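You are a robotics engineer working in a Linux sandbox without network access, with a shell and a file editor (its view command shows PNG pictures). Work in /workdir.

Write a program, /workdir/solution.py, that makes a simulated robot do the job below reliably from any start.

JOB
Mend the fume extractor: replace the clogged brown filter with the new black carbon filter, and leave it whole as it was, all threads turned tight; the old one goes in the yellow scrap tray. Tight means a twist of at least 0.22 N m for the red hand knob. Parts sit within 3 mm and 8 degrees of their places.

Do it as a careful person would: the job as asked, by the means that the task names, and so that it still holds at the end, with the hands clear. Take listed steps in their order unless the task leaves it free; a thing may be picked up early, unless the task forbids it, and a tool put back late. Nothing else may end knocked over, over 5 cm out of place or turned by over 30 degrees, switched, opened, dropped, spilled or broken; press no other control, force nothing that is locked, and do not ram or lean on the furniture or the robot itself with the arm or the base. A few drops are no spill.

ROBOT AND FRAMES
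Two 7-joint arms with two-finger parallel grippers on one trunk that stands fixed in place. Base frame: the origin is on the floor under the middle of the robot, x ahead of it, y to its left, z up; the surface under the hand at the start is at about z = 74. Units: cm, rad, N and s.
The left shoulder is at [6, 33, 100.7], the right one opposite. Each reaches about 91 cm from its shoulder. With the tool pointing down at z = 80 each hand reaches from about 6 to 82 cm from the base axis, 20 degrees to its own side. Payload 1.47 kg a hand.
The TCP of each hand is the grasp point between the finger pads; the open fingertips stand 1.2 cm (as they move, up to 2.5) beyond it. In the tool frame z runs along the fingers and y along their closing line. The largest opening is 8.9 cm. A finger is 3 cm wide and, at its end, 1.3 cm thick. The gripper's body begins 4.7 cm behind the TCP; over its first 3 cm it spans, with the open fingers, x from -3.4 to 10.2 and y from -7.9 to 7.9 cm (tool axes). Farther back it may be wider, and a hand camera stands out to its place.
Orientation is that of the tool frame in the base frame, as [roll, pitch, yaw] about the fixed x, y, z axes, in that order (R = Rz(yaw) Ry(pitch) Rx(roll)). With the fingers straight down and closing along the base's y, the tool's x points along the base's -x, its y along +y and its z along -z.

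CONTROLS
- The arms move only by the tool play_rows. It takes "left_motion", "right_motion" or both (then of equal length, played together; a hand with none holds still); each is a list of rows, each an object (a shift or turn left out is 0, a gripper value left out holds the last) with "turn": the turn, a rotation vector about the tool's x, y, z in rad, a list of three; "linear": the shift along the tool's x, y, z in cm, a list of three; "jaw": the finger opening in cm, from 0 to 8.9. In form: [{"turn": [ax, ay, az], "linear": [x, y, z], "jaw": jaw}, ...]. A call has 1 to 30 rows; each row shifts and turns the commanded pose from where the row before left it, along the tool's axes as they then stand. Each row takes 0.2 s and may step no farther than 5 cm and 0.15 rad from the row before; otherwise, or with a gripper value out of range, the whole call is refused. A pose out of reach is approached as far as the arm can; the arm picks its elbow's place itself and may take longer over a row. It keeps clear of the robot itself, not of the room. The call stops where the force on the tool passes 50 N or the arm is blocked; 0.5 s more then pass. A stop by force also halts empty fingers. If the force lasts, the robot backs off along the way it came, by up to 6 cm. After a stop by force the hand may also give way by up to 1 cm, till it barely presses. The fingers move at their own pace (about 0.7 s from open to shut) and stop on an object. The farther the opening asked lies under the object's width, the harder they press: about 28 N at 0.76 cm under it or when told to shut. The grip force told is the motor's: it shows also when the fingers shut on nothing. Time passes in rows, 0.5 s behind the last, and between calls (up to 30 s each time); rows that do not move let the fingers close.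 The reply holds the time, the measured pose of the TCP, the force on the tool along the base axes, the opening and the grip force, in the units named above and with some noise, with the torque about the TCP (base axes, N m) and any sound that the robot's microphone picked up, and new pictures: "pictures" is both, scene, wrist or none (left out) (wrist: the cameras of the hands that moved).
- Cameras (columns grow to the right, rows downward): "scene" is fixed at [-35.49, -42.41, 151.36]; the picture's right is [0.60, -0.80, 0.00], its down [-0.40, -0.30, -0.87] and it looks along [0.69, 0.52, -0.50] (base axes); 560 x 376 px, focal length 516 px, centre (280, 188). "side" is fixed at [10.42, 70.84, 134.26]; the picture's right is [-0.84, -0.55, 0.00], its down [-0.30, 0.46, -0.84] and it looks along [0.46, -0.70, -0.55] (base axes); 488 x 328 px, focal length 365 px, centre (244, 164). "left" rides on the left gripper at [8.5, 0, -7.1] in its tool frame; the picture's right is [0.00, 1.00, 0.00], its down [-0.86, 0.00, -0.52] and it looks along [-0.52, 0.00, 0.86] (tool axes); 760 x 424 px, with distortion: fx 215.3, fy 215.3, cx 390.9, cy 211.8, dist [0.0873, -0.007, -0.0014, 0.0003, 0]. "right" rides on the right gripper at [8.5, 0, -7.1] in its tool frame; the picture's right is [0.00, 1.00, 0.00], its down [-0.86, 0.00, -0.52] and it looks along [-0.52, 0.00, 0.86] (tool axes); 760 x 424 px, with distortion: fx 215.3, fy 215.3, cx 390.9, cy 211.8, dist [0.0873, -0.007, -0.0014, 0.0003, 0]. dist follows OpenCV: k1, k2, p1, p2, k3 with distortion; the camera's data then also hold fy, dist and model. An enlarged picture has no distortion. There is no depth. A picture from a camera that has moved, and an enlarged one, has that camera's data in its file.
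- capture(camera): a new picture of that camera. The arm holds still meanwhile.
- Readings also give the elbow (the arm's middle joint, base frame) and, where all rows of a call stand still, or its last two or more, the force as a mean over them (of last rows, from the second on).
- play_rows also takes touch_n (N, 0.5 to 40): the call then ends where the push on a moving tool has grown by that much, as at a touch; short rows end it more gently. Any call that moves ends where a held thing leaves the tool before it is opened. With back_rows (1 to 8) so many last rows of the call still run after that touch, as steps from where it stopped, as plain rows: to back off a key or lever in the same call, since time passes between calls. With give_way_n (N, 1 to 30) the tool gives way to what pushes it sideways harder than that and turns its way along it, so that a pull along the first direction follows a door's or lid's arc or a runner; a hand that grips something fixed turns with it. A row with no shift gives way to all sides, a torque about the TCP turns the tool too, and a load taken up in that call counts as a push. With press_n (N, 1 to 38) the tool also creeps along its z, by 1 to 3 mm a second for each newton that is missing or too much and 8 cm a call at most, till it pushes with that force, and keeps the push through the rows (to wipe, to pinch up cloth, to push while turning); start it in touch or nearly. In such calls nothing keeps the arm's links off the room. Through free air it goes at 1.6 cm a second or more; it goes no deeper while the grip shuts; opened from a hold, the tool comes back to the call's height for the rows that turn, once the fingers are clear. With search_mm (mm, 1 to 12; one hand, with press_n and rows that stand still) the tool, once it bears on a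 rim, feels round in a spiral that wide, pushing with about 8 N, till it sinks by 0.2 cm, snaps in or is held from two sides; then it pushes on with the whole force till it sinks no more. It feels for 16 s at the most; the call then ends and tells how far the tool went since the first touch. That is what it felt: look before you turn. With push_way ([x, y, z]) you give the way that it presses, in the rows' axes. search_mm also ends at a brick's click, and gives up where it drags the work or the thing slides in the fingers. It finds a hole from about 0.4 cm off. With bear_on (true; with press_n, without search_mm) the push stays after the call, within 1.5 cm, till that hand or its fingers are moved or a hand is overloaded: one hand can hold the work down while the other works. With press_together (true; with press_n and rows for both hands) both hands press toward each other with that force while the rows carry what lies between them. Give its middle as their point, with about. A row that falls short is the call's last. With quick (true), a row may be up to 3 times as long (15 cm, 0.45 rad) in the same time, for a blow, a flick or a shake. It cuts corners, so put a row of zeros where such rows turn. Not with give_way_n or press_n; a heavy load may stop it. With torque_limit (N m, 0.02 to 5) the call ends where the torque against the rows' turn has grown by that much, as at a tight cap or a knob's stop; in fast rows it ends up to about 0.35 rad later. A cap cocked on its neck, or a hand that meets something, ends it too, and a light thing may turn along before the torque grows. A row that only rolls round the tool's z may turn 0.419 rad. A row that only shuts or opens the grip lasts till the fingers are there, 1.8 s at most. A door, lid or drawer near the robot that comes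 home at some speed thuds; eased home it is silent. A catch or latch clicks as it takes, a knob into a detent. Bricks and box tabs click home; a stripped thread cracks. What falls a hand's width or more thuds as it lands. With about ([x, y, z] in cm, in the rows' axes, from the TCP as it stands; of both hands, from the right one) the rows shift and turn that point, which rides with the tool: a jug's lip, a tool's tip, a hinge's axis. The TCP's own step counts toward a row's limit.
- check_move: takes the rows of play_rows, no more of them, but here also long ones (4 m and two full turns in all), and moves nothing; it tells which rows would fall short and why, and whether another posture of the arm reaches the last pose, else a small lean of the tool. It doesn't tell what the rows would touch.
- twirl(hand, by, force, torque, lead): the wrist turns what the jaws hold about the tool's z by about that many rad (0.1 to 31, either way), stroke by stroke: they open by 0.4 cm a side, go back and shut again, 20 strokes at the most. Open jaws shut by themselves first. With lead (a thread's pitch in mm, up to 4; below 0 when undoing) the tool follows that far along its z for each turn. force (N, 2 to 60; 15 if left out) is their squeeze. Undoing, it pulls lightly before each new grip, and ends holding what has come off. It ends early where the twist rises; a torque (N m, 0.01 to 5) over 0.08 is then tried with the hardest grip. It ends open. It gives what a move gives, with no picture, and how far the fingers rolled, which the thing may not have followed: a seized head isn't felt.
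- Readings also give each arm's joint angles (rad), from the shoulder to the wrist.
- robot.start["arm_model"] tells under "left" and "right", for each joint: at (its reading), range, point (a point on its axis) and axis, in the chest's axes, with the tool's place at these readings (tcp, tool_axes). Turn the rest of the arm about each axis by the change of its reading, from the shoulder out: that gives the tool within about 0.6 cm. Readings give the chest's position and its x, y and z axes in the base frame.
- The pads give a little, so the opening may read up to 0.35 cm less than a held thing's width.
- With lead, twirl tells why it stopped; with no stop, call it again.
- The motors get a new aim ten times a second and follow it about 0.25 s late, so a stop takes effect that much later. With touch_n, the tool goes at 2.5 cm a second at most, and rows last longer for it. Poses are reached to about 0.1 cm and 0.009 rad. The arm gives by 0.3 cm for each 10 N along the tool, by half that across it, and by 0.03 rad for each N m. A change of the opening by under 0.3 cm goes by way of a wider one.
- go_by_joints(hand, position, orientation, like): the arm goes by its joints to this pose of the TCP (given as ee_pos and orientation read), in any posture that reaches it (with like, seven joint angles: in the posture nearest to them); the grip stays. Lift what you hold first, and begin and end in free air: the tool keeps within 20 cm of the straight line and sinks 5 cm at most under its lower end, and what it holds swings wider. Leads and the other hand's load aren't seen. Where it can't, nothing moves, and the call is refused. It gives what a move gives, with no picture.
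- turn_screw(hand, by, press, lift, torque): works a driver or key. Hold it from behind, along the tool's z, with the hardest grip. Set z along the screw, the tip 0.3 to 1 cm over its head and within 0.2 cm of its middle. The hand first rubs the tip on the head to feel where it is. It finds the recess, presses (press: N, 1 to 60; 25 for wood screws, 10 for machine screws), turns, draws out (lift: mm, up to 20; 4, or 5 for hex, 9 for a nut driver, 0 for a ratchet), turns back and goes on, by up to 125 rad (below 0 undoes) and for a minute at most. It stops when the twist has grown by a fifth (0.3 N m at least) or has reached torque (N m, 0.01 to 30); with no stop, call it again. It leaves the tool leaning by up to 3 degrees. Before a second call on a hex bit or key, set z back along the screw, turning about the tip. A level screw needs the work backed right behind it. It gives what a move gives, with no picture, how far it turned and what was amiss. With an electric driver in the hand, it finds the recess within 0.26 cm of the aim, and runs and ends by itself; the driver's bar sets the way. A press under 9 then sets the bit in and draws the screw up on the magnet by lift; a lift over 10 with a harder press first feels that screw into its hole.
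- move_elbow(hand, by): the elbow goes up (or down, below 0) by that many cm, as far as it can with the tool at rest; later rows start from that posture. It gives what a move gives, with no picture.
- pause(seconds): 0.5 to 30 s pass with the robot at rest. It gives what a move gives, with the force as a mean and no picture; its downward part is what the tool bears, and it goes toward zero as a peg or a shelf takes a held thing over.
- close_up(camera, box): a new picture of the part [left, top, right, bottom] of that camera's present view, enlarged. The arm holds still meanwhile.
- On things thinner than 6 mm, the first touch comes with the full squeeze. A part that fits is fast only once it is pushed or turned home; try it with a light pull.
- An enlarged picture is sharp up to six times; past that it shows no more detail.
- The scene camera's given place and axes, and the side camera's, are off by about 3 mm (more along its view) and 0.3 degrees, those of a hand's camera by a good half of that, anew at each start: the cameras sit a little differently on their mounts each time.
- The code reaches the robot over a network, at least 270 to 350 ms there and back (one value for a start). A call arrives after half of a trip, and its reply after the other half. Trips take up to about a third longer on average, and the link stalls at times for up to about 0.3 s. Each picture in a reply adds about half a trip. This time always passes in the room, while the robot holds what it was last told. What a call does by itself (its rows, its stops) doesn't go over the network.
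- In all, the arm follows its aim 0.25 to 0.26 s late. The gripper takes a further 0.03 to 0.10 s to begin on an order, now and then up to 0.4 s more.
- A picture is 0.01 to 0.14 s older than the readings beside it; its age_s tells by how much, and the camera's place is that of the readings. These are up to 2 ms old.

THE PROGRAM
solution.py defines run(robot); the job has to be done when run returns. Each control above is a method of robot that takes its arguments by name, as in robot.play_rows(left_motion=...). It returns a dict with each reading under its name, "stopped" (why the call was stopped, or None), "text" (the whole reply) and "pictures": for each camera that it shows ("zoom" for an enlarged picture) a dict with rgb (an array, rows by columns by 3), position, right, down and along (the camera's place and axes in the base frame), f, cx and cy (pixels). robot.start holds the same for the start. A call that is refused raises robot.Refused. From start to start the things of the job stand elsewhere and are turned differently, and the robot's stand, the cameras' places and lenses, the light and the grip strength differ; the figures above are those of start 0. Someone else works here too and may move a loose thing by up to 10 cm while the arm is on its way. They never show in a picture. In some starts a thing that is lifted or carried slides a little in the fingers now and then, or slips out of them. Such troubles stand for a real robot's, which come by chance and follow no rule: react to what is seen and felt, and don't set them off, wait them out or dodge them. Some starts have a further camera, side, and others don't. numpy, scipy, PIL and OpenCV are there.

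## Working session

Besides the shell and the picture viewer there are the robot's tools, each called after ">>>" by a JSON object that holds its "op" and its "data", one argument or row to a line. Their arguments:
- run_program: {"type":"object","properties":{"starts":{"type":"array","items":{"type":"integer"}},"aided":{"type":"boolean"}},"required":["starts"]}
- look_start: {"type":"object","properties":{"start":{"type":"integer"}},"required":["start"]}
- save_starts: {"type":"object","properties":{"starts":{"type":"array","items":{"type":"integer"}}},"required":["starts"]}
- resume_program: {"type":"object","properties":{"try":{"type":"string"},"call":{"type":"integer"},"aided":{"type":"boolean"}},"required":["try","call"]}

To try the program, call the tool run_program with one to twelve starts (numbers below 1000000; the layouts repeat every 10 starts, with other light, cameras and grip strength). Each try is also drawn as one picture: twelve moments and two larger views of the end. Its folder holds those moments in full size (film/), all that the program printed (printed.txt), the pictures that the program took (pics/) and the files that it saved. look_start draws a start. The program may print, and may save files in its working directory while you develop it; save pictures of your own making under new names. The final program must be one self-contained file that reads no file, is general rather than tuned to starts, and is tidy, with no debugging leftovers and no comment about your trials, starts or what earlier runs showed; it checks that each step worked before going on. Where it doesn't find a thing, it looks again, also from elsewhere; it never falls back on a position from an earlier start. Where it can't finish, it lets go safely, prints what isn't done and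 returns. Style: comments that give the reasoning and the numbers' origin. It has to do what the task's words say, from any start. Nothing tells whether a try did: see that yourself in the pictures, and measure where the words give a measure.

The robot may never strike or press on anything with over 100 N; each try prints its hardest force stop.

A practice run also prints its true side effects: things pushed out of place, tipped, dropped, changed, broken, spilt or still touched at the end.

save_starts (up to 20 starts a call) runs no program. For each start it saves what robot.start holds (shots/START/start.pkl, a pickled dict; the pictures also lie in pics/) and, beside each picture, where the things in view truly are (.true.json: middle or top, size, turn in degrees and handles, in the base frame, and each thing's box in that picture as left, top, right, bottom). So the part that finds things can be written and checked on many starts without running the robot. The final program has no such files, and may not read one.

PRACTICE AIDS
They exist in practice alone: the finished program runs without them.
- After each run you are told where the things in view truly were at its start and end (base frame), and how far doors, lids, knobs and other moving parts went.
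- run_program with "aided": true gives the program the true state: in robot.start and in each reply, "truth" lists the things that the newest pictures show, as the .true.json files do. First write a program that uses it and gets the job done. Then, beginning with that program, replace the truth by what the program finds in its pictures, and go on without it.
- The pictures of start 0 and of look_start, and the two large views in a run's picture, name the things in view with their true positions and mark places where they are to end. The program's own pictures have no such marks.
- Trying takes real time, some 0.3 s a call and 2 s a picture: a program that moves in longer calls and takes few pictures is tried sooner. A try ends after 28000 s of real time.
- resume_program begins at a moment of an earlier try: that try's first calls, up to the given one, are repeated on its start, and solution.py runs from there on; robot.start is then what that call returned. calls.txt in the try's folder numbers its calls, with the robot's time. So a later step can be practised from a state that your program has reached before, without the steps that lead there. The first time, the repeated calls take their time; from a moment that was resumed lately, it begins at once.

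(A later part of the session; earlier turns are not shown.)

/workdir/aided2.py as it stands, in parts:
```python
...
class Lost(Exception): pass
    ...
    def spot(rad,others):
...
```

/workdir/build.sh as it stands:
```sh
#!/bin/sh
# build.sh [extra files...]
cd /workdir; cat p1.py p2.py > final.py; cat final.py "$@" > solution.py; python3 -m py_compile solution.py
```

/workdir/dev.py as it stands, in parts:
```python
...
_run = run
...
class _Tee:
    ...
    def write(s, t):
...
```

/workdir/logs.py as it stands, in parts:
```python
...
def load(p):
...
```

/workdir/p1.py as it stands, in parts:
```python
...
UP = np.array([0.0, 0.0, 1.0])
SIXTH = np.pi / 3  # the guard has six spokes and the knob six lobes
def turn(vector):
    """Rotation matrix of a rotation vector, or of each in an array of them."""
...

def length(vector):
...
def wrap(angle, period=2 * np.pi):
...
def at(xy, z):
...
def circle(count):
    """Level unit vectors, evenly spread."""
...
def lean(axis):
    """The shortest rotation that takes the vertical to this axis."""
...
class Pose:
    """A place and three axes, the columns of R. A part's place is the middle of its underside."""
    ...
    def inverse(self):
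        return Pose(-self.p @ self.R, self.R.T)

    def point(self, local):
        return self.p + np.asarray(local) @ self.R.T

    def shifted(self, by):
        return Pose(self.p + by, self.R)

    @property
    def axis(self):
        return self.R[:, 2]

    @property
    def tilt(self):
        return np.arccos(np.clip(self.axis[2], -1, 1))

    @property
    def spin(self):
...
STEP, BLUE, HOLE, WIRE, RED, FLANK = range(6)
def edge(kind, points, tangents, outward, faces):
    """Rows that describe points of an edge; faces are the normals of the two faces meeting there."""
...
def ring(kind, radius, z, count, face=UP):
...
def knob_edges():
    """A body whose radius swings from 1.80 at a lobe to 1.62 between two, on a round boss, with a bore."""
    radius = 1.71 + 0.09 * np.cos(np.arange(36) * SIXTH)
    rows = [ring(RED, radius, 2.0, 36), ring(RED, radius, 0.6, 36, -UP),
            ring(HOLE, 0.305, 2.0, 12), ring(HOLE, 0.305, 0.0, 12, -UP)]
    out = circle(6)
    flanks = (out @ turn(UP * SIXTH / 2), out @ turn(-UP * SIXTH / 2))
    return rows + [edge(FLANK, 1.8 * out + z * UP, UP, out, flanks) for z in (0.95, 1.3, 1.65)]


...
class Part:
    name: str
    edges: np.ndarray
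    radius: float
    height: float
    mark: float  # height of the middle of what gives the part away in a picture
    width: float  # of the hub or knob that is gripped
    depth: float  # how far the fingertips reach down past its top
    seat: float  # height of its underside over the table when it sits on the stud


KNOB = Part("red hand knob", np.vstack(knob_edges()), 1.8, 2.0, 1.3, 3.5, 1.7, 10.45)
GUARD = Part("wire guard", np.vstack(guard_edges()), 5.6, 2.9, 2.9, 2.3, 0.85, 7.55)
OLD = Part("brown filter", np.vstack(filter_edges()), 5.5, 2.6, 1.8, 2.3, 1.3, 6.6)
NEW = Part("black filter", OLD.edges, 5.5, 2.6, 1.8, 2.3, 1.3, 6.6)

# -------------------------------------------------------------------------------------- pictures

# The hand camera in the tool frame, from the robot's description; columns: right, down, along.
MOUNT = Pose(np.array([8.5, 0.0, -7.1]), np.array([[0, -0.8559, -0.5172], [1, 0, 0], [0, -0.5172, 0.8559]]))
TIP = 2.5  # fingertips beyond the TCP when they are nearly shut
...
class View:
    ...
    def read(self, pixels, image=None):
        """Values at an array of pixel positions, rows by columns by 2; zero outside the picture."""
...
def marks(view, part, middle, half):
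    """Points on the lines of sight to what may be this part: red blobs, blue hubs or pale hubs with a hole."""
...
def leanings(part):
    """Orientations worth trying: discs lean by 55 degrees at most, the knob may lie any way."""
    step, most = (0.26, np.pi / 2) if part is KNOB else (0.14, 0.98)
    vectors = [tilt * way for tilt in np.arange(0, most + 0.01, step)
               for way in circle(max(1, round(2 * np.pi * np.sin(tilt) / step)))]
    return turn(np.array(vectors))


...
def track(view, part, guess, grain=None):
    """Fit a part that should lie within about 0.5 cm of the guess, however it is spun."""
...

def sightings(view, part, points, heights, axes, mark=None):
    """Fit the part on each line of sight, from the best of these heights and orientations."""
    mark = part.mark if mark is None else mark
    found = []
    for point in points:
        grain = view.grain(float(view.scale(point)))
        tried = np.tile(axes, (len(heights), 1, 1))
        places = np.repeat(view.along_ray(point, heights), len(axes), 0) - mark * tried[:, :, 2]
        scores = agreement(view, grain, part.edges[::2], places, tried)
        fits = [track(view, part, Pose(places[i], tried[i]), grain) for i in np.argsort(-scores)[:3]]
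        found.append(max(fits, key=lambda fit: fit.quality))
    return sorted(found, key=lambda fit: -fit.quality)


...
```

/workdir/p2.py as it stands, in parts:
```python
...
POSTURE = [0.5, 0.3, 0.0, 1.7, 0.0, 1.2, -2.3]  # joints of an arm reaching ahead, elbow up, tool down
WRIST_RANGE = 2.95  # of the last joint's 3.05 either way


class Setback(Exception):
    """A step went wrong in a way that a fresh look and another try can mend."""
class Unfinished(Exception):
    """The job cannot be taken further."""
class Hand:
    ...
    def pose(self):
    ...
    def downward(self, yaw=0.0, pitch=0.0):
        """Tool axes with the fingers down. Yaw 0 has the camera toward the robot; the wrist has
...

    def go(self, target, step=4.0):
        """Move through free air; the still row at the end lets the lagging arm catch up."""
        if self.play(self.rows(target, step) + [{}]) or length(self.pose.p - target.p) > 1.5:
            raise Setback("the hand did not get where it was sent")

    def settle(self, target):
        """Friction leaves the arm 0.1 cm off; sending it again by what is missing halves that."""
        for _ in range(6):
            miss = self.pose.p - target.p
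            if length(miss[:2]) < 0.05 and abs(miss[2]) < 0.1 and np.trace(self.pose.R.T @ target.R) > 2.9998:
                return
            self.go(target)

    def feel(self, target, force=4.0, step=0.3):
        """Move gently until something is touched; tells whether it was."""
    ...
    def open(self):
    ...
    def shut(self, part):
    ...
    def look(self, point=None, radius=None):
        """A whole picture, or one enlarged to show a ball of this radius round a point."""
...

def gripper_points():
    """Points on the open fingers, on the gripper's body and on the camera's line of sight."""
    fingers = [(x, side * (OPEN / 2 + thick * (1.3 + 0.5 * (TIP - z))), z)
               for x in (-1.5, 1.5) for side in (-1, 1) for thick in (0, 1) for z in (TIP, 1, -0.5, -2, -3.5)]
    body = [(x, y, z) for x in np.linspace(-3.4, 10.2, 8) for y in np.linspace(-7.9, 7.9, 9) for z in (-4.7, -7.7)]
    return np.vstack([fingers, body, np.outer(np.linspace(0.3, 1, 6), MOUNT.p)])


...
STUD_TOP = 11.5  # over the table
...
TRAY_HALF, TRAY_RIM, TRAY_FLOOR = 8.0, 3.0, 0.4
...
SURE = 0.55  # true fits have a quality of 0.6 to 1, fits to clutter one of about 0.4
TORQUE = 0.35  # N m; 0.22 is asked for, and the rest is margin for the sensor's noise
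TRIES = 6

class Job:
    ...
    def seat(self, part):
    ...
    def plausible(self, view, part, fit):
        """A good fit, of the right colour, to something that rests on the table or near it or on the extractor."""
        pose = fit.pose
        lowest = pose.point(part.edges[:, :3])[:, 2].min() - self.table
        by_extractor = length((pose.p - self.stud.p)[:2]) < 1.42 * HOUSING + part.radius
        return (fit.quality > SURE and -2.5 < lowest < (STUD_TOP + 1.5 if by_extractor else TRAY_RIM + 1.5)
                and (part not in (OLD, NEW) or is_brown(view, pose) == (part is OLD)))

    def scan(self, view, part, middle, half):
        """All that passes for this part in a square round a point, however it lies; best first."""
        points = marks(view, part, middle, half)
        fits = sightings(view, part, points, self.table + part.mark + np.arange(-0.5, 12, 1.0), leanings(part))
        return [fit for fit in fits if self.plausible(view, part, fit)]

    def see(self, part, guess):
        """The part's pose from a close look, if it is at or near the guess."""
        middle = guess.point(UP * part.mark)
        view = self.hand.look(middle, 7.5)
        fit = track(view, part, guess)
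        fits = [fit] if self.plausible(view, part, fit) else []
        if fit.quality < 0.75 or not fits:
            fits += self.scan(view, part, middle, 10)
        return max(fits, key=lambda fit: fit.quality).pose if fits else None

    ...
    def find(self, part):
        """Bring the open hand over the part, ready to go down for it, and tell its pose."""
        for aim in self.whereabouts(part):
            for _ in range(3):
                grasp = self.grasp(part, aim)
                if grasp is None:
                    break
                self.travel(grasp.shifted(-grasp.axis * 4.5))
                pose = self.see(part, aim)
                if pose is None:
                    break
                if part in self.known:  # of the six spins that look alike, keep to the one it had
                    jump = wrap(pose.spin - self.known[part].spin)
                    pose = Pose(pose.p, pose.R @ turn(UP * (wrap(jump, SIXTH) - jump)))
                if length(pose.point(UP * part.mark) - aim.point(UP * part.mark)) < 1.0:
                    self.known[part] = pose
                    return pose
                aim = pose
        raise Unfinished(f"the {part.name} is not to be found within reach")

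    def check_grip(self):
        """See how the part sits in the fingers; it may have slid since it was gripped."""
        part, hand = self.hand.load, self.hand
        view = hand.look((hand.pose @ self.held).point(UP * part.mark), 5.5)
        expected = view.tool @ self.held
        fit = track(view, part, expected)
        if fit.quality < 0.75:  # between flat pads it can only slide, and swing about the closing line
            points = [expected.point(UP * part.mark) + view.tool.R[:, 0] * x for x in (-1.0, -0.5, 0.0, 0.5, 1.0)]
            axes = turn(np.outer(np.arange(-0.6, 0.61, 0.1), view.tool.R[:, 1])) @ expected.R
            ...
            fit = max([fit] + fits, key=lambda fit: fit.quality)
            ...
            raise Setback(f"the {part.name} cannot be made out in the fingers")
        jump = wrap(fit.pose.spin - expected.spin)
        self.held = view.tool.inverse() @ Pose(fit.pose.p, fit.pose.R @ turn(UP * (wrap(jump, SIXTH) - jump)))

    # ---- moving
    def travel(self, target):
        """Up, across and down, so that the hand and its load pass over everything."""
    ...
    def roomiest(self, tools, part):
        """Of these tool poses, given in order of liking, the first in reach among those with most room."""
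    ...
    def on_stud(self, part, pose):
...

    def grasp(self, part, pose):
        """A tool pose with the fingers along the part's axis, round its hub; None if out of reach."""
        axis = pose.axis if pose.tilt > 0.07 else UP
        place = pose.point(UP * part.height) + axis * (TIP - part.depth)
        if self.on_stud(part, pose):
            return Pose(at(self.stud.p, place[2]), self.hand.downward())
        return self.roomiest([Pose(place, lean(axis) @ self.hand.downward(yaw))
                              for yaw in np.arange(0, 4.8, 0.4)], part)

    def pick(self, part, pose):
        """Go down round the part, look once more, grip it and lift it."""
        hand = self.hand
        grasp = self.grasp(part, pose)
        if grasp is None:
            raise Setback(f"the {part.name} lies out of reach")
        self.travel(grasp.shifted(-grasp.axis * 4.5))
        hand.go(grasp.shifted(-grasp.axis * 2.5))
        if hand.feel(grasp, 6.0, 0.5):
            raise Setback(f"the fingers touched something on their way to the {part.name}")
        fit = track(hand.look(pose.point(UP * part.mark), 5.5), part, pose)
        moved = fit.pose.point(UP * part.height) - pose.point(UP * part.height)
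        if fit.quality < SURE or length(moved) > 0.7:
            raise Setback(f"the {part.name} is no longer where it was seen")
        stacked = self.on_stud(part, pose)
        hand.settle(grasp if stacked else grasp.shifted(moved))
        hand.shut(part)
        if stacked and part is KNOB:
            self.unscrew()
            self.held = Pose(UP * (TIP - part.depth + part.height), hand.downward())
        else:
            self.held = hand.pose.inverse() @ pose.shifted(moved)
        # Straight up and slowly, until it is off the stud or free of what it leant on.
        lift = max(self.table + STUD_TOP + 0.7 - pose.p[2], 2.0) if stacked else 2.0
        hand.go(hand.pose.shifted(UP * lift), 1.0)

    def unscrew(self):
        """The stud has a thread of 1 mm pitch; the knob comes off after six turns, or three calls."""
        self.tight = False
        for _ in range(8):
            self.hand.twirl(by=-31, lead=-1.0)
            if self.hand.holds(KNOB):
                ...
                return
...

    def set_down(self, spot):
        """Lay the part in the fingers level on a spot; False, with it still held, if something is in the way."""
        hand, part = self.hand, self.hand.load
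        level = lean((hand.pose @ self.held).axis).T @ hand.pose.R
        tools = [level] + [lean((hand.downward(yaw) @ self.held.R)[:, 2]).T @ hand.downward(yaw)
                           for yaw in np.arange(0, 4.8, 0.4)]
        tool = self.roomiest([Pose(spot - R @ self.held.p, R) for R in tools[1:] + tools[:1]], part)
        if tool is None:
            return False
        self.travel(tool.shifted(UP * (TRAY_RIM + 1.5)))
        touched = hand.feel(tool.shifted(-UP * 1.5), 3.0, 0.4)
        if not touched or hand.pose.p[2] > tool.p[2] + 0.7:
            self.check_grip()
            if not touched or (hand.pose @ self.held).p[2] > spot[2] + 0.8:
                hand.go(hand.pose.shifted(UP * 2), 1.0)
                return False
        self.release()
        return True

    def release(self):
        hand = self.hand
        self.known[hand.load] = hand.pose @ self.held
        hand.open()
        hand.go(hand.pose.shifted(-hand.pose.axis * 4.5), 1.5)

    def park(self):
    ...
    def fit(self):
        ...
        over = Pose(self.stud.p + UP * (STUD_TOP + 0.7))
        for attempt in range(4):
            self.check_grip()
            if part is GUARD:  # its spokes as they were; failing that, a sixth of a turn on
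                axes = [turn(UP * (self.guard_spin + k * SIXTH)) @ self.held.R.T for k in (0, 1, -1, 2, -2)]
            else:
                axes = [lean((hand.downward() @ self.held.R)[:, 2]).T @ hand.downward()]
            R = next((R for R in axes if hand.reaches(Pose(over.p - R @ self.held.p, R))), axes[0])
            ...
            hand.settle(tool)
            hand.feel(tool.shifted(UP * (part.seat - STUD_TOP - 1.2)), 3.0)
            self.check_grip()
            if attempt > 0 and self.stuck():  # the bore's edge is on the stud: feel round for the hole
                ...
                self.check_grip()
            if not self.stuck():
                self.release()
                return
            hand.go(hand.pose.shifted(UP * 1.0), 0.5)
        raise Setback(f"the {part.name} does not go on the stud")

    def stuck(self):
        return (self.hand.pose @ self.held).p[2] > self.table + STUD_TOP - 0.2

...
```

View /workdir/m.png

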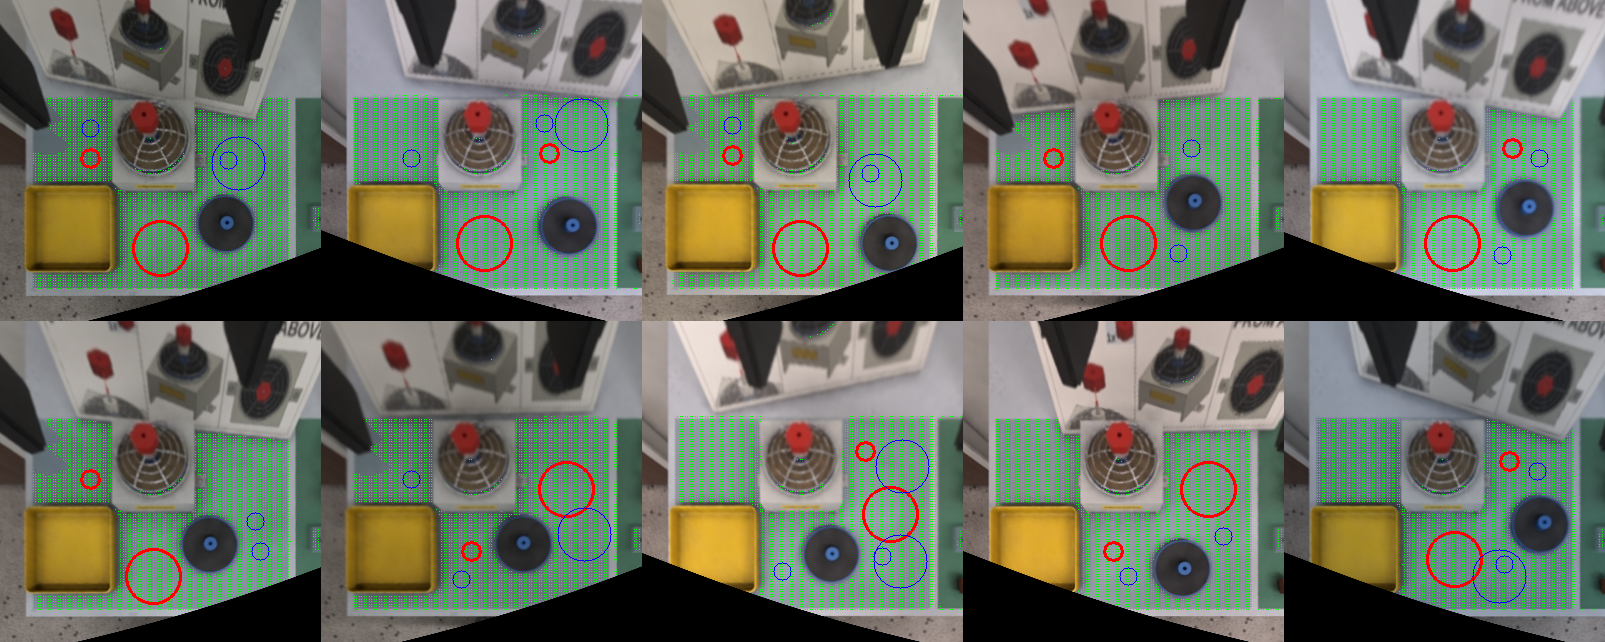

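>>> {"op": "run_program", "data": {
  "starts": [20,21],
  "aided": true
}}

```text
start 20: the program ran to its end; ended at 652 s after 217 calls; force stops 0; side effects: none; picture: runs/008_start20/film.png
truly, at the start (base frame, cm): black carbon filter middle [47.7, -1.9, 75.3], turned 130.0 degrees; wire guard middle [60.5, 11.0, 83.0], turned -90.0 degrees; red hand knob middle [60.5, 11.0, 85.5], turned -90.0 degrees; clogged brown filter middle [60.5, 11.0, 81.9], turned -90.0 degrees; fume scrap top [46.5, 27.5, 74.4], turned -90.0 degrees; yellow scrap tray middle [46.5, 27.5, 75.5], turned -90.0 degrees; brown probe block middle [39.7, -20.5, 75.2], turned -84.0 degrees; brown probe block middle [39.7, -25.3, 75.2], turned -90.0 degrees; brown probe block middle [39.7, -30.1, 75.2], turned -83.0 degrees; white end stop middle [58.0, -23.0, 75.6], turned -90.0 degrees; clear press plate middle [48.5, -30.0, 75.6], turned -90.0 degrees
truly, at the end (base frame, cm): black carbon filter middle [60.5, 11.0, 81.9], turned 127.0 degrees; wire guard middle [60.6, 11.0, 83.0], turned -89.0 degrees; red hand knob middle [60.5, 11.0, 85.4], turned 56.0 degrees; clogged brown filter middle [46.5, 27.8, 75.7], turned -90.0 degrees; fume scrap top [46.5, 27.5, 74.4], turned -90.0 degrees; yellow scrap tray middle [46.5, 27.5, 75.5], turned -90.0 degrees; brown probe block middle [39.7, -44.5, 75.2], turned -92.0 degrees; brown probe block middle [39.7, -39.7, 75.2], turned -89.0 degrees; brown probe block middle [39.7, -34.9, 75.2], turned -96.0 degrees; leaflet middle [82.0, 10.9, 87.3], turned -102.0 degrees; brown probe block middle [39.7, -30.1, 75.2], turned -83.0 degrees; sample strip middle [48.5, -51.5, 75.5], turned -90.0 degrees; brown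 probe block middle [39.7, -25.3, 75.2], turned -90.0 degrees; brown probe block middle [39.7, -20.5, 75.2], turned -84.0 degrees; clear press plate middle [48.5, -30.0, 75.6], turned -90.0 degrees
Done: the black filter is in, the knob is tight and the brown filter lies in the tray.

start 21: the program ran to its end; ended at 667 s after 225 calls; force stops 0; side effects: none; picture: runs/008_start21/film.png
truly, at the start (base frame, cm): black carbon filter middle [42.2, -21.0, 75.3], turned 21.0 degrees; wire guard middle [55.5, -4.0, 83.0], turned -90.0 degrees; red hand knob middle [55.5, -4.0, 85.5], turned -90.0 degrees; clogged brown filter middle [55.5, -4.0, 81.9], turned -90.0 degrees; fume scrap top [41.5, 12.5, 74.4], turned -90.0 degrees; yellow scrap tray middle [41.5, 12.5, 75.5], turned -90.0 degrees; brown probe block middle [34.7, -35.5, 75.2], turned -84.0 degrees
truly, at the end (base frame, cm): black carbon filter middle [55.5, -4.1, 81.9], turned 21.0 degrees; wire guard middle [55.5, -4.0, 83.0], turned -89.0 degrees; red hand knob middle [55.5, -4.0, 85.4], turned -136.0 degrees; clogged brown filter middle [41.5, 12.4, 75.7], turned -89.0 degrees; fume scrap top [41.5, 12.5, 74.4], turned -90.0 degrees; yellow scrap tray middle [41.5, 12.5, 75.5], turned -90.0 degrees; leaflet middle [79.0, -10.9, 87.3], turned -96.0 degrees; brown probe block middle [34.7, -35.5, 75.2], turned -84.0 degrees
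Done: the black filter is in, the knob is tight and the brown filter lies in the tray.
```

```bash
cd /workdir; cut -c1-200 runs/008_start20/trace.txt | sed 's/ j \[[^]]*\]//' | cut -c1-150
```

```text
   5    9.9 go_by [47.71, 11.13, 103.88] F [-0.2, 0.4, 0.1] gap 8.87 
   6   11.3 play_ [47.67, 11.14, 103.9] F [-0.5, 0.0, 0.1] gap 5.47 
29   44.2 calibrate stud [60.501 10.995 73.968] 1 guard -29.9 mount [ 0.25  0.07 -0.05] left
32   48.8 survey tray [46.5  27.71 73.97] 0 [46.5, 27.5, 75.5]
33   48.8 scan black filter 1.00 [47.7  -1.94 74.91] tilt 1.1 spin -16  TRUE [47.7, -1.9, 75.3] 0 130.0
37   55.5 see black filter [47.61 -1.87 75.35] tilt 0.3 spin -17  TRUE [47.7, -1.9, 75.3] 0 130.0
37   55.5 bring red hand knob
40   60.3 survey tray [46.5  27.72 73.97] 90 [46.5, 27.5, 75.5]
42   63.3 see red hand knob [60.5  10.99 85.41] tilt 0.5 spin -26  TRUE [60.5, 11.0, 85.5] 0 -90.0
42   63.3 pick red hand knob
   44   67.3 play_ [60.47, 11.01, 87.27] F [0.3, 1.1, -0.4] gap 5.47 
   46   69.8 play_ [60.57, 11.02, 87.28] F [0.7, -0.3, 0.6] gap 3.52 
46   69.8 unscrew
   47  137.8 twirl [60.51, 11.01, 87.65] F [0.0, 0.3, -0.4] gap 5.19 
   48  200.7 twirl [60.53, 10.98, 87.9] F [-0.6, 0.1, -0.5] gap 5.19 
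   49  245.8 twirl [60.46, 11.02, 88.48] F [-0.1, -0.2, -0.5] gap 3.48 it has come off its thread and is still held
50  247.2 park
51  247.2 check_grip held [-0.09 -0.    3.09] [60.58 11.11 88.44] tilt 1.7 spin -58  TRUE [60.5, 11.1, 88.5] 1 62.0
   56  262.3 play_ [60.58, -2.48, 77.01] F [0.3, -0.2, 0.5] gap 3.48 stopped in row 14 (left hand): the force on the tool changed by as much as was as
   57  263.5 play_ [60.58, -2.47, 77.0] F [-0.3, -0.4, -0.5] gap 5.52 
58  265.2 set_down [60.50110598 -2.50486681 73.96790695] True
61  266.7 see red hand knob [60.64 -2.5  74.97] tilt 0.6 spin 44  TRUE [60.6, -2.5, 75.0] 0 160.0
61  266.7 bring wire guard
64  272.3 survey tray [46.5  27.72 73.97] 90 [46.5, 27.5, 75.5]
67  276.5 see wire guard [60.52 10.99 82.95] tilt 0.3 spin -30  TRUE [60.5, 11.0, 83.0] 0 -90.0
67  276.5 pick wire guard
   69  280.6 play_ [60.65, 10.99, 86.02] F [0.0, -1.1, 0.1] gap 5.52 
   76  289.2 play_ [60.51, 10.98, 86.17] F [-0.1, -0.7, 2.1] gap 2.29 
77  291.2 park
78  291.2 check_grip held [-0.07 -0.    4.67] [60.51 11.08 87.44] tilt 0.0 spin -31  TRUE [60.4, 11.1, 87.5] 0 -91.0
   83  301.6 play_ [42.5, 11.55, 78.57] F [0.0, -0.1, -0.3] gap 2.29 stopped in row 14 (left hand): the force on the tool changed by as much as was as
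   84  303.3 play_ [42.5, 11.55, 78.57] F [0.8, 1.0, 0.8] gap 5.53 
85  304.9 set_down [42.50110598 11.49513319 73.96790695] True
87  304.9 see wire guard [42.54 11.51 75.33] tilt 0.0 spin -31  TRUE [42.5, 11.5, 75.4] 0 -91.0
87  304.9 bring brown filter
90  309.7 survey tray [46.5  27.72 73.97] 0 [46.5, 27.5, 75.5]
93  313.8 see brown filter [60.44 10.95 81.95] tilt 0.3 spin -13  TRUE [60.5, 11.0, 81.9] 0 -90.0
93  313.8 pick brown filter
   95  317.7 play_ [60.5, 11.03, 84.42] F [-0.5, 0.1, 0.3] gap 5.53 
   97  319.8 play_ [60.5, 11.02, 84.41] F [0.1, 0.5, -0.9] gap 2.27 
98  322.1 scrap
99  322.1 check_grip held [ 0.05 -0.02  3.79] [60.57 11.03 87.42] tilt 0.0 spin -42  TRUE [60.6, 11.1, 87.4] 0 -90.0
   104  332.0 play_ [46.52, 27.82, 78.19] F [0.5, -0.7, 0.4] gap 2.27 stopped in row 13 (left hand): the force on the tool changed by as much as was a
   105  333.5 play_ [46.51, 27.82, 78.19] F [0.8, 0.9, -0.2] gap 5.52 
106  335.3 set_down [46.50110245 27.72053909 74.36790695] True
108  335.3 see brown filter [46.45 27.81 75.77] tilt 0.0 spin -47  TRUE [46.5, 27.8, 75.7] 0 -90.0
108  335.3 bring black filter
111  340.7 survey tray [46.5  27.71 73.97] 0 [46.5, 27.5, 75.5]
115  345.8 see black filter [47.61 -1.86 75.37] tilt 0.3 spin -44  TRUE [47.7, -1.9, 75.3] 0 130.0
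115  345.8 pick black filter
   118  350.3 play_ [47.5, -1.91, 77.75] F [0.3, 0.3, 0.6] gap 5.52 
   121  353.7 play_ [47.61, -1.9, 77.81] F [0.3, -0.5, 0.6] gap 2.3 
122  355.2 fit
123  355.2 check_grip held [ 0.03 -0.01  3.79] [47.71 -2.01 77.42] tilt 0.0 spin -50  TRUE [47.8, -2.0, 77.4] 0 130.0
128  361.9 check_grip held [ 0.03 -0.01  3.79] [60.49 11.07 87.9 ] tilt 0.0 spin -20  TRUE [60.5, 11.1, 87.9] 0 130.0
   130  366.4 play_ [60.52, 11.03, 88.03] F [0.1, 0.2, -0.7] gap 2.3 stopped in row 8 (left hand): the force on the tool changed by as much as was ask
131  366.4 check_grip held [ 0.04 -0.01  3.79] [60.53 10.99 85.54] tilt 0.0 spin -15  TRUE [60.6, 11.0, 85.5] 0 129.0
   132  368.6 play_ [60.53, 11.02, 88.07] F [0.0, 0.0, -0.2] gap 5.51 
134  370.4 scan black filter 1.00 [60.41 10.94 81.99] tilt 0.4 spin 4  TRUE [60.5, 11.0, 81.9] 0 127.0
134  370.4 see black filter [60.41 10.94 81.99] tilt 0.4 spin 4  TRUE [60.5, 11.0, 81.9] 0 127.0
137  374.4 see black filter [60.41 10.92 81.96] tilt 0.3 spin 2  TRUE [60.5, 11.0, 81.9] 0 127.0
137  374.4 bring wire guard
141  379.7 survey tray [46.5  27.72 73.97] 90 [46.5, 27.5, 75.5]
145  384.5 see wire guard [42.53 11.51 75.33] tilt 0.0 spin -31  TRUE [42.5, 11.5, 75.4] 0 -91.0
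145  384.5 pick wire guard
   149  390.1 play_ [42.53, 11.47, 78.28] F [0.1, -0.3, -1.2] gap 5.51 
   154  395.8 play_ [42.61, 11.52, 78.56] F [-0.4, 0.2, 3.9] gap 2.26 
155  397.2 fit
156  397.2 check_grip held [ 0.09 -0.01  4.65] [42.36 11.45 77.09] tilt 0.0 spin -31  TRUE [42.4, 11.5, 77.1] 0 -92.0
161  403.9 check_grip held [-0.01 -0.02  4.69] [60.61 10.97 88.07] tilt 1.2 spin -30  TRUE [60.6, 11.0, 88.2] 1 -90.0
   164  410.8 play_ [60.49, 11.0, 87.56] F [0.7, 0.8, -1.3] gap 2.26 stopped in row 13 (left hand): the force on the tool changed by as much as was as
165  410.8 check_grip held [ 0.01 -0.02  4.67] [60.46 10.95 84.34] tilt 0.5 spin -30  TRUE [60.4, 11.0, 84.4] 1 -90.0
   166  413.0 play_ [60.49, 10.99, 87.6] F [0.5, 0.1, -0.1] gap 5.52 
169  415.8 scan wire guard 
169  415.8 see wire guard None
171  420.6 scan wire guard 
172  420.6 scan wire guard 0.89 [60.58 11.08 82.9 ] tilt 0.4 spin 31  TRUE [60.6, 11.0, 83.0] 0 -89.0
175  438.7 see wire guard [60.61 11.02 82.94] tilt 0.3 spin 31  TRUE [60.6, 11.0, 83.0] 0 -89.0
175  438.7 bring red hand knob
177  441.6 survey tray [46.5  27.58 73.97] 0 [46.5, 27.5, 75.5]
181  447.2 see red hand knob [60.64 -2.51 74.95] tilt 0.5 spin 45  TRUE [60.6, -2.5, 75.0] 0 160.0
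181  447.2 pick red hand knob
   184  451.4 play_ [60.63, -2.5, 76.67] F [-0.1, -0.9, 0.3] gap 5.52 
   186  453.8 play_ [60.64, -2.49, 76.67] F [-0.5, 0.8, -0.7] gap 3.49 
187  455.2 fit
188  455.2 check_grip held [-0.05 -0.03  2.79] [60.66 -2.38 76.84] tilt 0.0 spin 40  TRUE [60.6, -2.5, 77.0] 0 160.0
193  462.7 check_grip held [ 0.01 -0.03  2.75] [60.47 10.94 87.75] tilt 0.0 spin -26  TRUE [60.4, 11.0, 87.8] 0 92.0
   197  469.2 play_ [60.53, 10.99, 87.75] F [1.0, -1.7, 0.3] gap 3.49 stopped in row 6 (left hand): the force on the tool changed by as much as was as
198  469.2 check_grip held [ 0.01 -0.04  2.76] [60.55 10.96 85.99] tilt 0.0 spin -26  TRUE [60.5, 11.0, 86.1] 0 92.0
   199  471.3 play_ [60.48, 11.1, 87.75] F [0.4, -1.2, -0.4] gap 5.48 
201  472.9 see red hand knob [60.52 10.98 86.01] tilt 0.0 spin -24  TRUE [60.5, 11.0, 86.1] 0 92.0
201  472.9 tighten
   205  540.1 twirl [60.45, 11.03, 87.59] F [-1.4, 0.2, -0.6] gap 5.17 
   209  606.8 twirl [60.51, 11.02, 87.41] F [-0.1, 0.2, -0.4] gap 5.17 
   212  645.3 twirl [60.51, 11.01, 87.15] F [-0.8, 0.3, -0.2] gap 5.18 the twist at the wrist rose to the torque asked for
216  649.5 see red hand knob [60.51 10.97 85.43] tilt 0.5 spin -6  TRUE [60.5, 11.0, 85.4] 0 56.0
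Done: the black filter is in, the knob is tight and the brown filter lies in the tray.
```

```bash
cd /workdir; python3 - <<'EOF'
s=open('p1.py').read()
s=s.replace('''    rows = [ring(RED, radius, 2.0, 36), ring(RED, radius, 0.6, 36, -UP),
            ring(HOLE, 0.305, 2.0, 12), ring(HOLE, 0.305, 0.0, 12, -UP)]
''','''    rows = [ring(RED, radius, 2.0, 36), ring(RED, radius, 0.6, 36, -UP),
            ring(HOLE, 0.305, 2.0, 12), ring(HOLE, 0.305, 0.0, 12, -UP)]
    out = circle(18)  # the body hides the boss unless it is seen from below or from the side
    rows.append(edge(STEP, 0.9 * out, np.cross(UP, out), out, (-UP, 0.5 * out - UP)))
''')
s=s.replace('''    """Orientations worth trying: discs lean by 55 degrees at most, the knob may lie any way."""
    step, most = (0.26, np.pi / 2) if part is KNOB else (0.14, 0.98)''','''    """Orientations worth trying: a disc may lean steeply on the housing, the knob may lie any way."""
    step, most = (np.pi / 12, np.pi) if part is KNOB else (0.14, 1.26)''')
s=s.replace('''    @property
    def axis(self):''','''    def spun_like(self, other):
        """Of the six spins that look alike, the one nearest to that of another pose."""
        x = other.R[:, 0] @ self.R
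        return Pose(self.p, self.R @ turn(UP * SIXTH * np.round(np.arctan2(x[1], x[0]) / SIXTH)))

    @property
    def axis(self):''')
s=s.replace('''    seat: float  # height of its underside over the table when it sits on the stud
''','''    seat: float  # height of its underside over the table when it sits on the stud

    def middle(self, pose):
        return pose.point(UP * self.mark)

    def lowest(self, pose):
        """Height of its lowest point."""
        if self is KNOB:
            return pose.point(self.edges[:, :3])[:, 2].min()
        return pose.p[2] - self.radius * np.sin(pose.tilt)
''')
s=s.replace('2.9, 2.9, 2.3, 0.85, 7.55','2.9, 2.9, 2.3, 0.8, 7.55')
s=s.replace('''def sightings(view''','''def track_either_way(view, part, guess, grain=None):
    """The knob's outline is much the same upside down, so for it both ways up are tried."""
    fit = track(view, part, guess, grain)
    if part is not KNOB:
        return fit
    flipped = fit.pose @ Pose(2 * UP * part.mark, np.diag([1.0, -1.0, -1.0]))
    return max(fit, track(view, part, flipped, grain), key=lambda fit: fit.quality)


def sightings(view''')
s=s.replace('fits = [track(view, part, Pose(places[i], tried[i]), grain) for','fits = [track_either_way(view, part, Pose(places[i], tried[i]), grain) for')
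open('p1.py','w').write(s)

s=open('p2.py').read()
s=s.replace('''WRIST_RANGE = 2.95  # of the last joint's 3.05 either way
''','''PITCH = (-1.13, 0.61)  # camera side up, camera side down: beyond these the gripper's body meets the table
YAWS = np.arange(0, 4.8, 0.4)
''')
s=s.replace('''    def go(self, target, step=4.0):
        """Move through free air; the still row at the end lets the lagging arm catch up."""
''','''    def go(self, target, step=4.0):
        """Move through free air, at 10 cm/s at most with a load. A still row lets the lagging arm catch up."""
        step = step if self.load is None else min(step, 2.0)
''')
s=s.replace('''        lowest = pose.point(part.edges[:, :3])[:, 2].min() - self.table
''','''        lowest = part.lowest(pose) - self.table
''')
s=s.replace('''        points = marks(view, part, middle, half)
''','''        points = list(marks(view, part, middle, half))
        if part is GUARD and length((middle - self.stud.p)[:2]) < half:  # the stud may fill its hole
            points.append(part.middle(self.seat(part)))
''')
s=s.replace('''        middle = guess.point(UP * part.mark)
        view = self.hand.look(middle, 7.5)
        fit = track(view, part, guess)''','''        middle = part.middle(guess)
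        view = self.hand.look(middle, 7.5)
        fit = track_either_way(view, part, guess)''')
a=s.index("                if part in self.known:  # of the six"); b=s.index("        raise Unfinished(f\"the {part.name} is not to be found")
s=s[:a]+'''                if length(part.middle(pose) - part.middle(aim)) < 1.0 and pose.axis @ aim.axis > 0.9:
                    self.known[part] = pose.spun_like(self.known.get(part, pose))
                    return self.known[part]
                aim = pose
'''+s[b:]
s=s.replace('''        view = hand.look((hand.pose @ self.held).point(UP * part.mark), 5.5)''','''        view = hand.look(part.middle(hand.pose @ self.held), 5.5)''')
s=s.replace('expected.point(UP * part.mark) +','part.middle(expected) +')
s=s.replace('''        jump = wrap(fit.pose.spin - expected.spin)
        self.held = view.tool.inverse() @ Pose(fit.pose.p, fit.pose.R @ turn(UP * (wrap(jump, SIXTH) - jump)))
''','''        self.held = view.tool.inverse() @ fit.pose.spun_like(expected)
''')
a=s.index("    def grasp(self, part, pose):"); b=s.index("    def unscrew(self):")
s=s[:a]+'''    def grasp(self, part, pose):
        """A tool pose with the fingers along the part's axis, round its hub; None if out of reach."""
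        axis = pose.axis if pose.tilt > 0.07 else UP
        place = pose.point(UP * part.height) + axis * (TIP - part.depth)
        if self.on_stud(part, pose):
            return Pose(at(self.stud.p, place[2]), self.hand.downward())
        if part is KNOB and pose.tilt > 0.2:
            return self.roomiest(self.righting_grasps(pose), part)
        return self.roomiest([Pose(place, lean(axis) @ self.hand.downward(yaw)) for yaw in YAWS], part)

    def righting_grasps(self, pose):
        """Grips across a knob that has tumbled; first those from which pitching the hand rights it most."""
        heading = self.hand.sign * np.arctan2(pose.axis[1], pose.axis[0]) - 0.3
        yaws = YAWS if pose.tilt > np.pi - 0.2 else (heading, heading + np.pi)
        tools = []
        for yaw in yaws:
            for pitch in (0.0, 0.3, -0.3, 0.6, -0.6, -0.95):
                R = self.hand.downward(yaw, pitch)
                # The knob well between the pads, but their lower corner 0.25 over what it lies on.
                place = KNOB.middle(pose) - R[:, 2] * 1.7
                place[2] = max(place[2], KNOB.lowest(pose) + 0.25 + TIP * np.cos(pitch) + 1.5 * abs(np.sin(pitch)))
                wanted = upright_pitch(pose.axis @ R)
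                tools.append((round(abs(wanted - np.clip(wanted, *PITCH)) / 0.15), Pose(place, R)))
        return [tool for _, tool in sorted(tools, key=lambda entry: entry[0])]

    def pick(self, part, pose):
        """Go down round the part, look once more, grip it and lift it."""
        hand = self.hand
        grasp = self.grasp(part, pose)
        if grasp is None:
            raise Setback(f"the {part.name} lies out of reach")
        self.travel(grasp.shifted(-grasp.axis * 4.5))
        hand.settle(grasp.shifted(-grasp.axis * 2.5), 0.15)
        if hand.feel(grasp, 6.0, 0.5) and length(hand.pose.p - grasp.p) > 0.35:
            raise Setback(f"the fingers touched something on their way to the {part.name}")
        fit = track(hand.look(part.middle(pose), 5.5), part, pose)
        moved = part.middle(fit.pose) - part.middle(pose)
        if fit.quality < SURE or length(moved) > 0.7:
            raise Setback(f"the {part.name} is no longer where it was seen")
        stacked = self.on_stud(part, pose)
        if not hand.reply["stopped"]:
            hand.settle(grasp if stacked else grasp.shifted(moved), 0.07)
        hand.shut(part)
        if stacked and part is KNOB:
            self.unscrew()
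            self.held = Pose(UP * (TIP - part.depth + part.height), hand.downward())
        else:
            self.held = hand.pose.inverse() @ pose.shifted(moved)
        # Straight up and slowly, until it is off the stud or free of what it leant on.
        lift = max(self.table + STUD_TOP + 0.7 - pose.p[2], 2.0) if stacked else 2.0
        hand.go(hand.pose.shifted(UP * lift), 1.0)

'''+s[b:]
s=s.replace('''    def settle(self, target):''','''    def settle(self, target, within=0.05):''').replace("length(miss[:2]) < 0.05 and abs(miss[2]) < 0.1 and","length(miss[:2]) < within and abs(miss[2]) < within + 0.05 and")
s=s.replace('''def gripper_points():''','''def upright_pitch(axis):
    """The tool's pitch at which a part with this axis, in the tool frame, stands upright."""
    return np.arctan2(-axis[0], -axis[2])


def gripper_points():''')
a=s.index("    def set_down(self, spot):"); b=s.index("    def release(self):")
s=s[:a]+'''    def set_down(self, spot):
        """Lay the part in the fingers on a spot; False, with it still held, if something is in the way."""
        hand, part = self.hand, self.hand.load
        pitch = upright_pitch(self.held.axis)
        if abs(pitch - np.clip(pitch, *PITCH)) > 0.45:  # too far for one go: onto its side for now
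            pitch -= np.sign(pitch) * np.pi / 2
        tools = []
        for yaw in YAWS:
            tool = Pose(np.zeros(3), hand.downward(yaw, np.clip(pitch, *PITCH)))
            lying = tool @ self.held
            tools.append(tool.shifted(spot - at(part.middle(lying), part.lowest(lying))))
        tool = self.roomiest(tools, part)
        if tool is None:
            return False
        self.travel(tool.shifted(UP * (TRAY_RIM + 1.5)))
        touched = hand.feel(tool.shifted(-UP * 1.5), 3.0, 0.4)
        if not touched or hand.pose.p[2] > tool.p[2] + 1.0:
            self.check_grip()
            if not touched or part.lowest(hand.pose @ self.held) > spot[2] + 1.0:
                hand.go(hand.pose.shifted(UP * 2), 1.0)
                return False
        self.release()
        return True

'''+s[b:]
s=s.replace('''        for attempt in range(4):
            self.check_grip()
''','''        for attempt in range(4):
            self.check_grip()
            if abs(upright_pitch(self.held.axis)) > 0.35:  # lay it down, to take it again straight
                self.park()
                return
''')
s=s.replace('''            hand.feel(tool.shifted(UP * (part.seat - STUD_TOP - 1.2)), 3.0)
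''','''            hand.feel(tool.shifted(-UP * 1.7), 3.0, 0.2)
''')
s=s.replace('''            if not self.stuck():
                self.release()
                return
''','''            if not self.stuck():
                if part is not KNOB:  # the bore rubs on the stud with a few N on the way down
                    hand.feel(tool.shifted(UP * (part.seat - STUD_TOP - 0.8)), 9.0)
                self.release()
                if part is not KNOB:
                    self.known[part] = Pose(self.seat(part).p, self.known[part].R)
                return
''')
s=s.replace('TRIES = 6','TRIES = 9')
open('p2.py','w').write(s)
EOF
cat > drop.py <<'EOF'


# ---- staged drops (practice only)
DROPS = {'KNOB': 3, 'GUARD': 0, 'OLD': 0, 'NEW': 0}
def _experiment(P):
    seed = int(abs(P.start['left_ee_pos'][0] * 1000 + P.start['right_ee_pos'][1] * 100)); rng = np.random.default_rng(seed)
    st = dict(left=0, at=None, job=None)
    _bring = Job.bring
    def bring(self, part, *a):
        st['job'] = self; st['left'] = _DROPS(part, a[1] == self.fit, rng); st['at'] = None
        return _bring(self, part, *a)
    Job.bring = bring
    def hook(name, k):
        job = st['job']
        if name != 'play_rows' or job is None: return
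        part = job.hand.load
        if part is None: st['at'] = None; return
        if st['left'] <= 0 or abs(upright_pitch(job.held.axis)) > 0.4: return
        if st['at'] is None: st['at'] = rng.uniform(2, 27)
        rows = k[job.hand.side + '_motion']
        for i, row in enumerate(rows):
            st['at'] -= length(np.array(row.get('linear', [0, 0, 0.])))
            if st['at'] < 0:
                st['left'] -= 1; st['at'] = None
                rows = [dict(r) for r in rows[:i + 3]] + [{}]; rows[i]['jaw'] = part.width + 1.0
                print('! drop', part.name, np.round(job.hand.pose.p - job.stud.p, 0), 'row', i)
                return {job.hand.side + '_motion': rows}
    P.hook = hook
    _run(P)
EOF
sed -i '/^DROPS = /d' drop.py
cat > cfg.py <<'EOF'
def _DROPS(part, fitting, rng): return 1
EOF
./build.sh dev.py drop.py cfg.py; python3 -m pyflakes final.py 2>/dev/null | head
```

```text
(no output)
```

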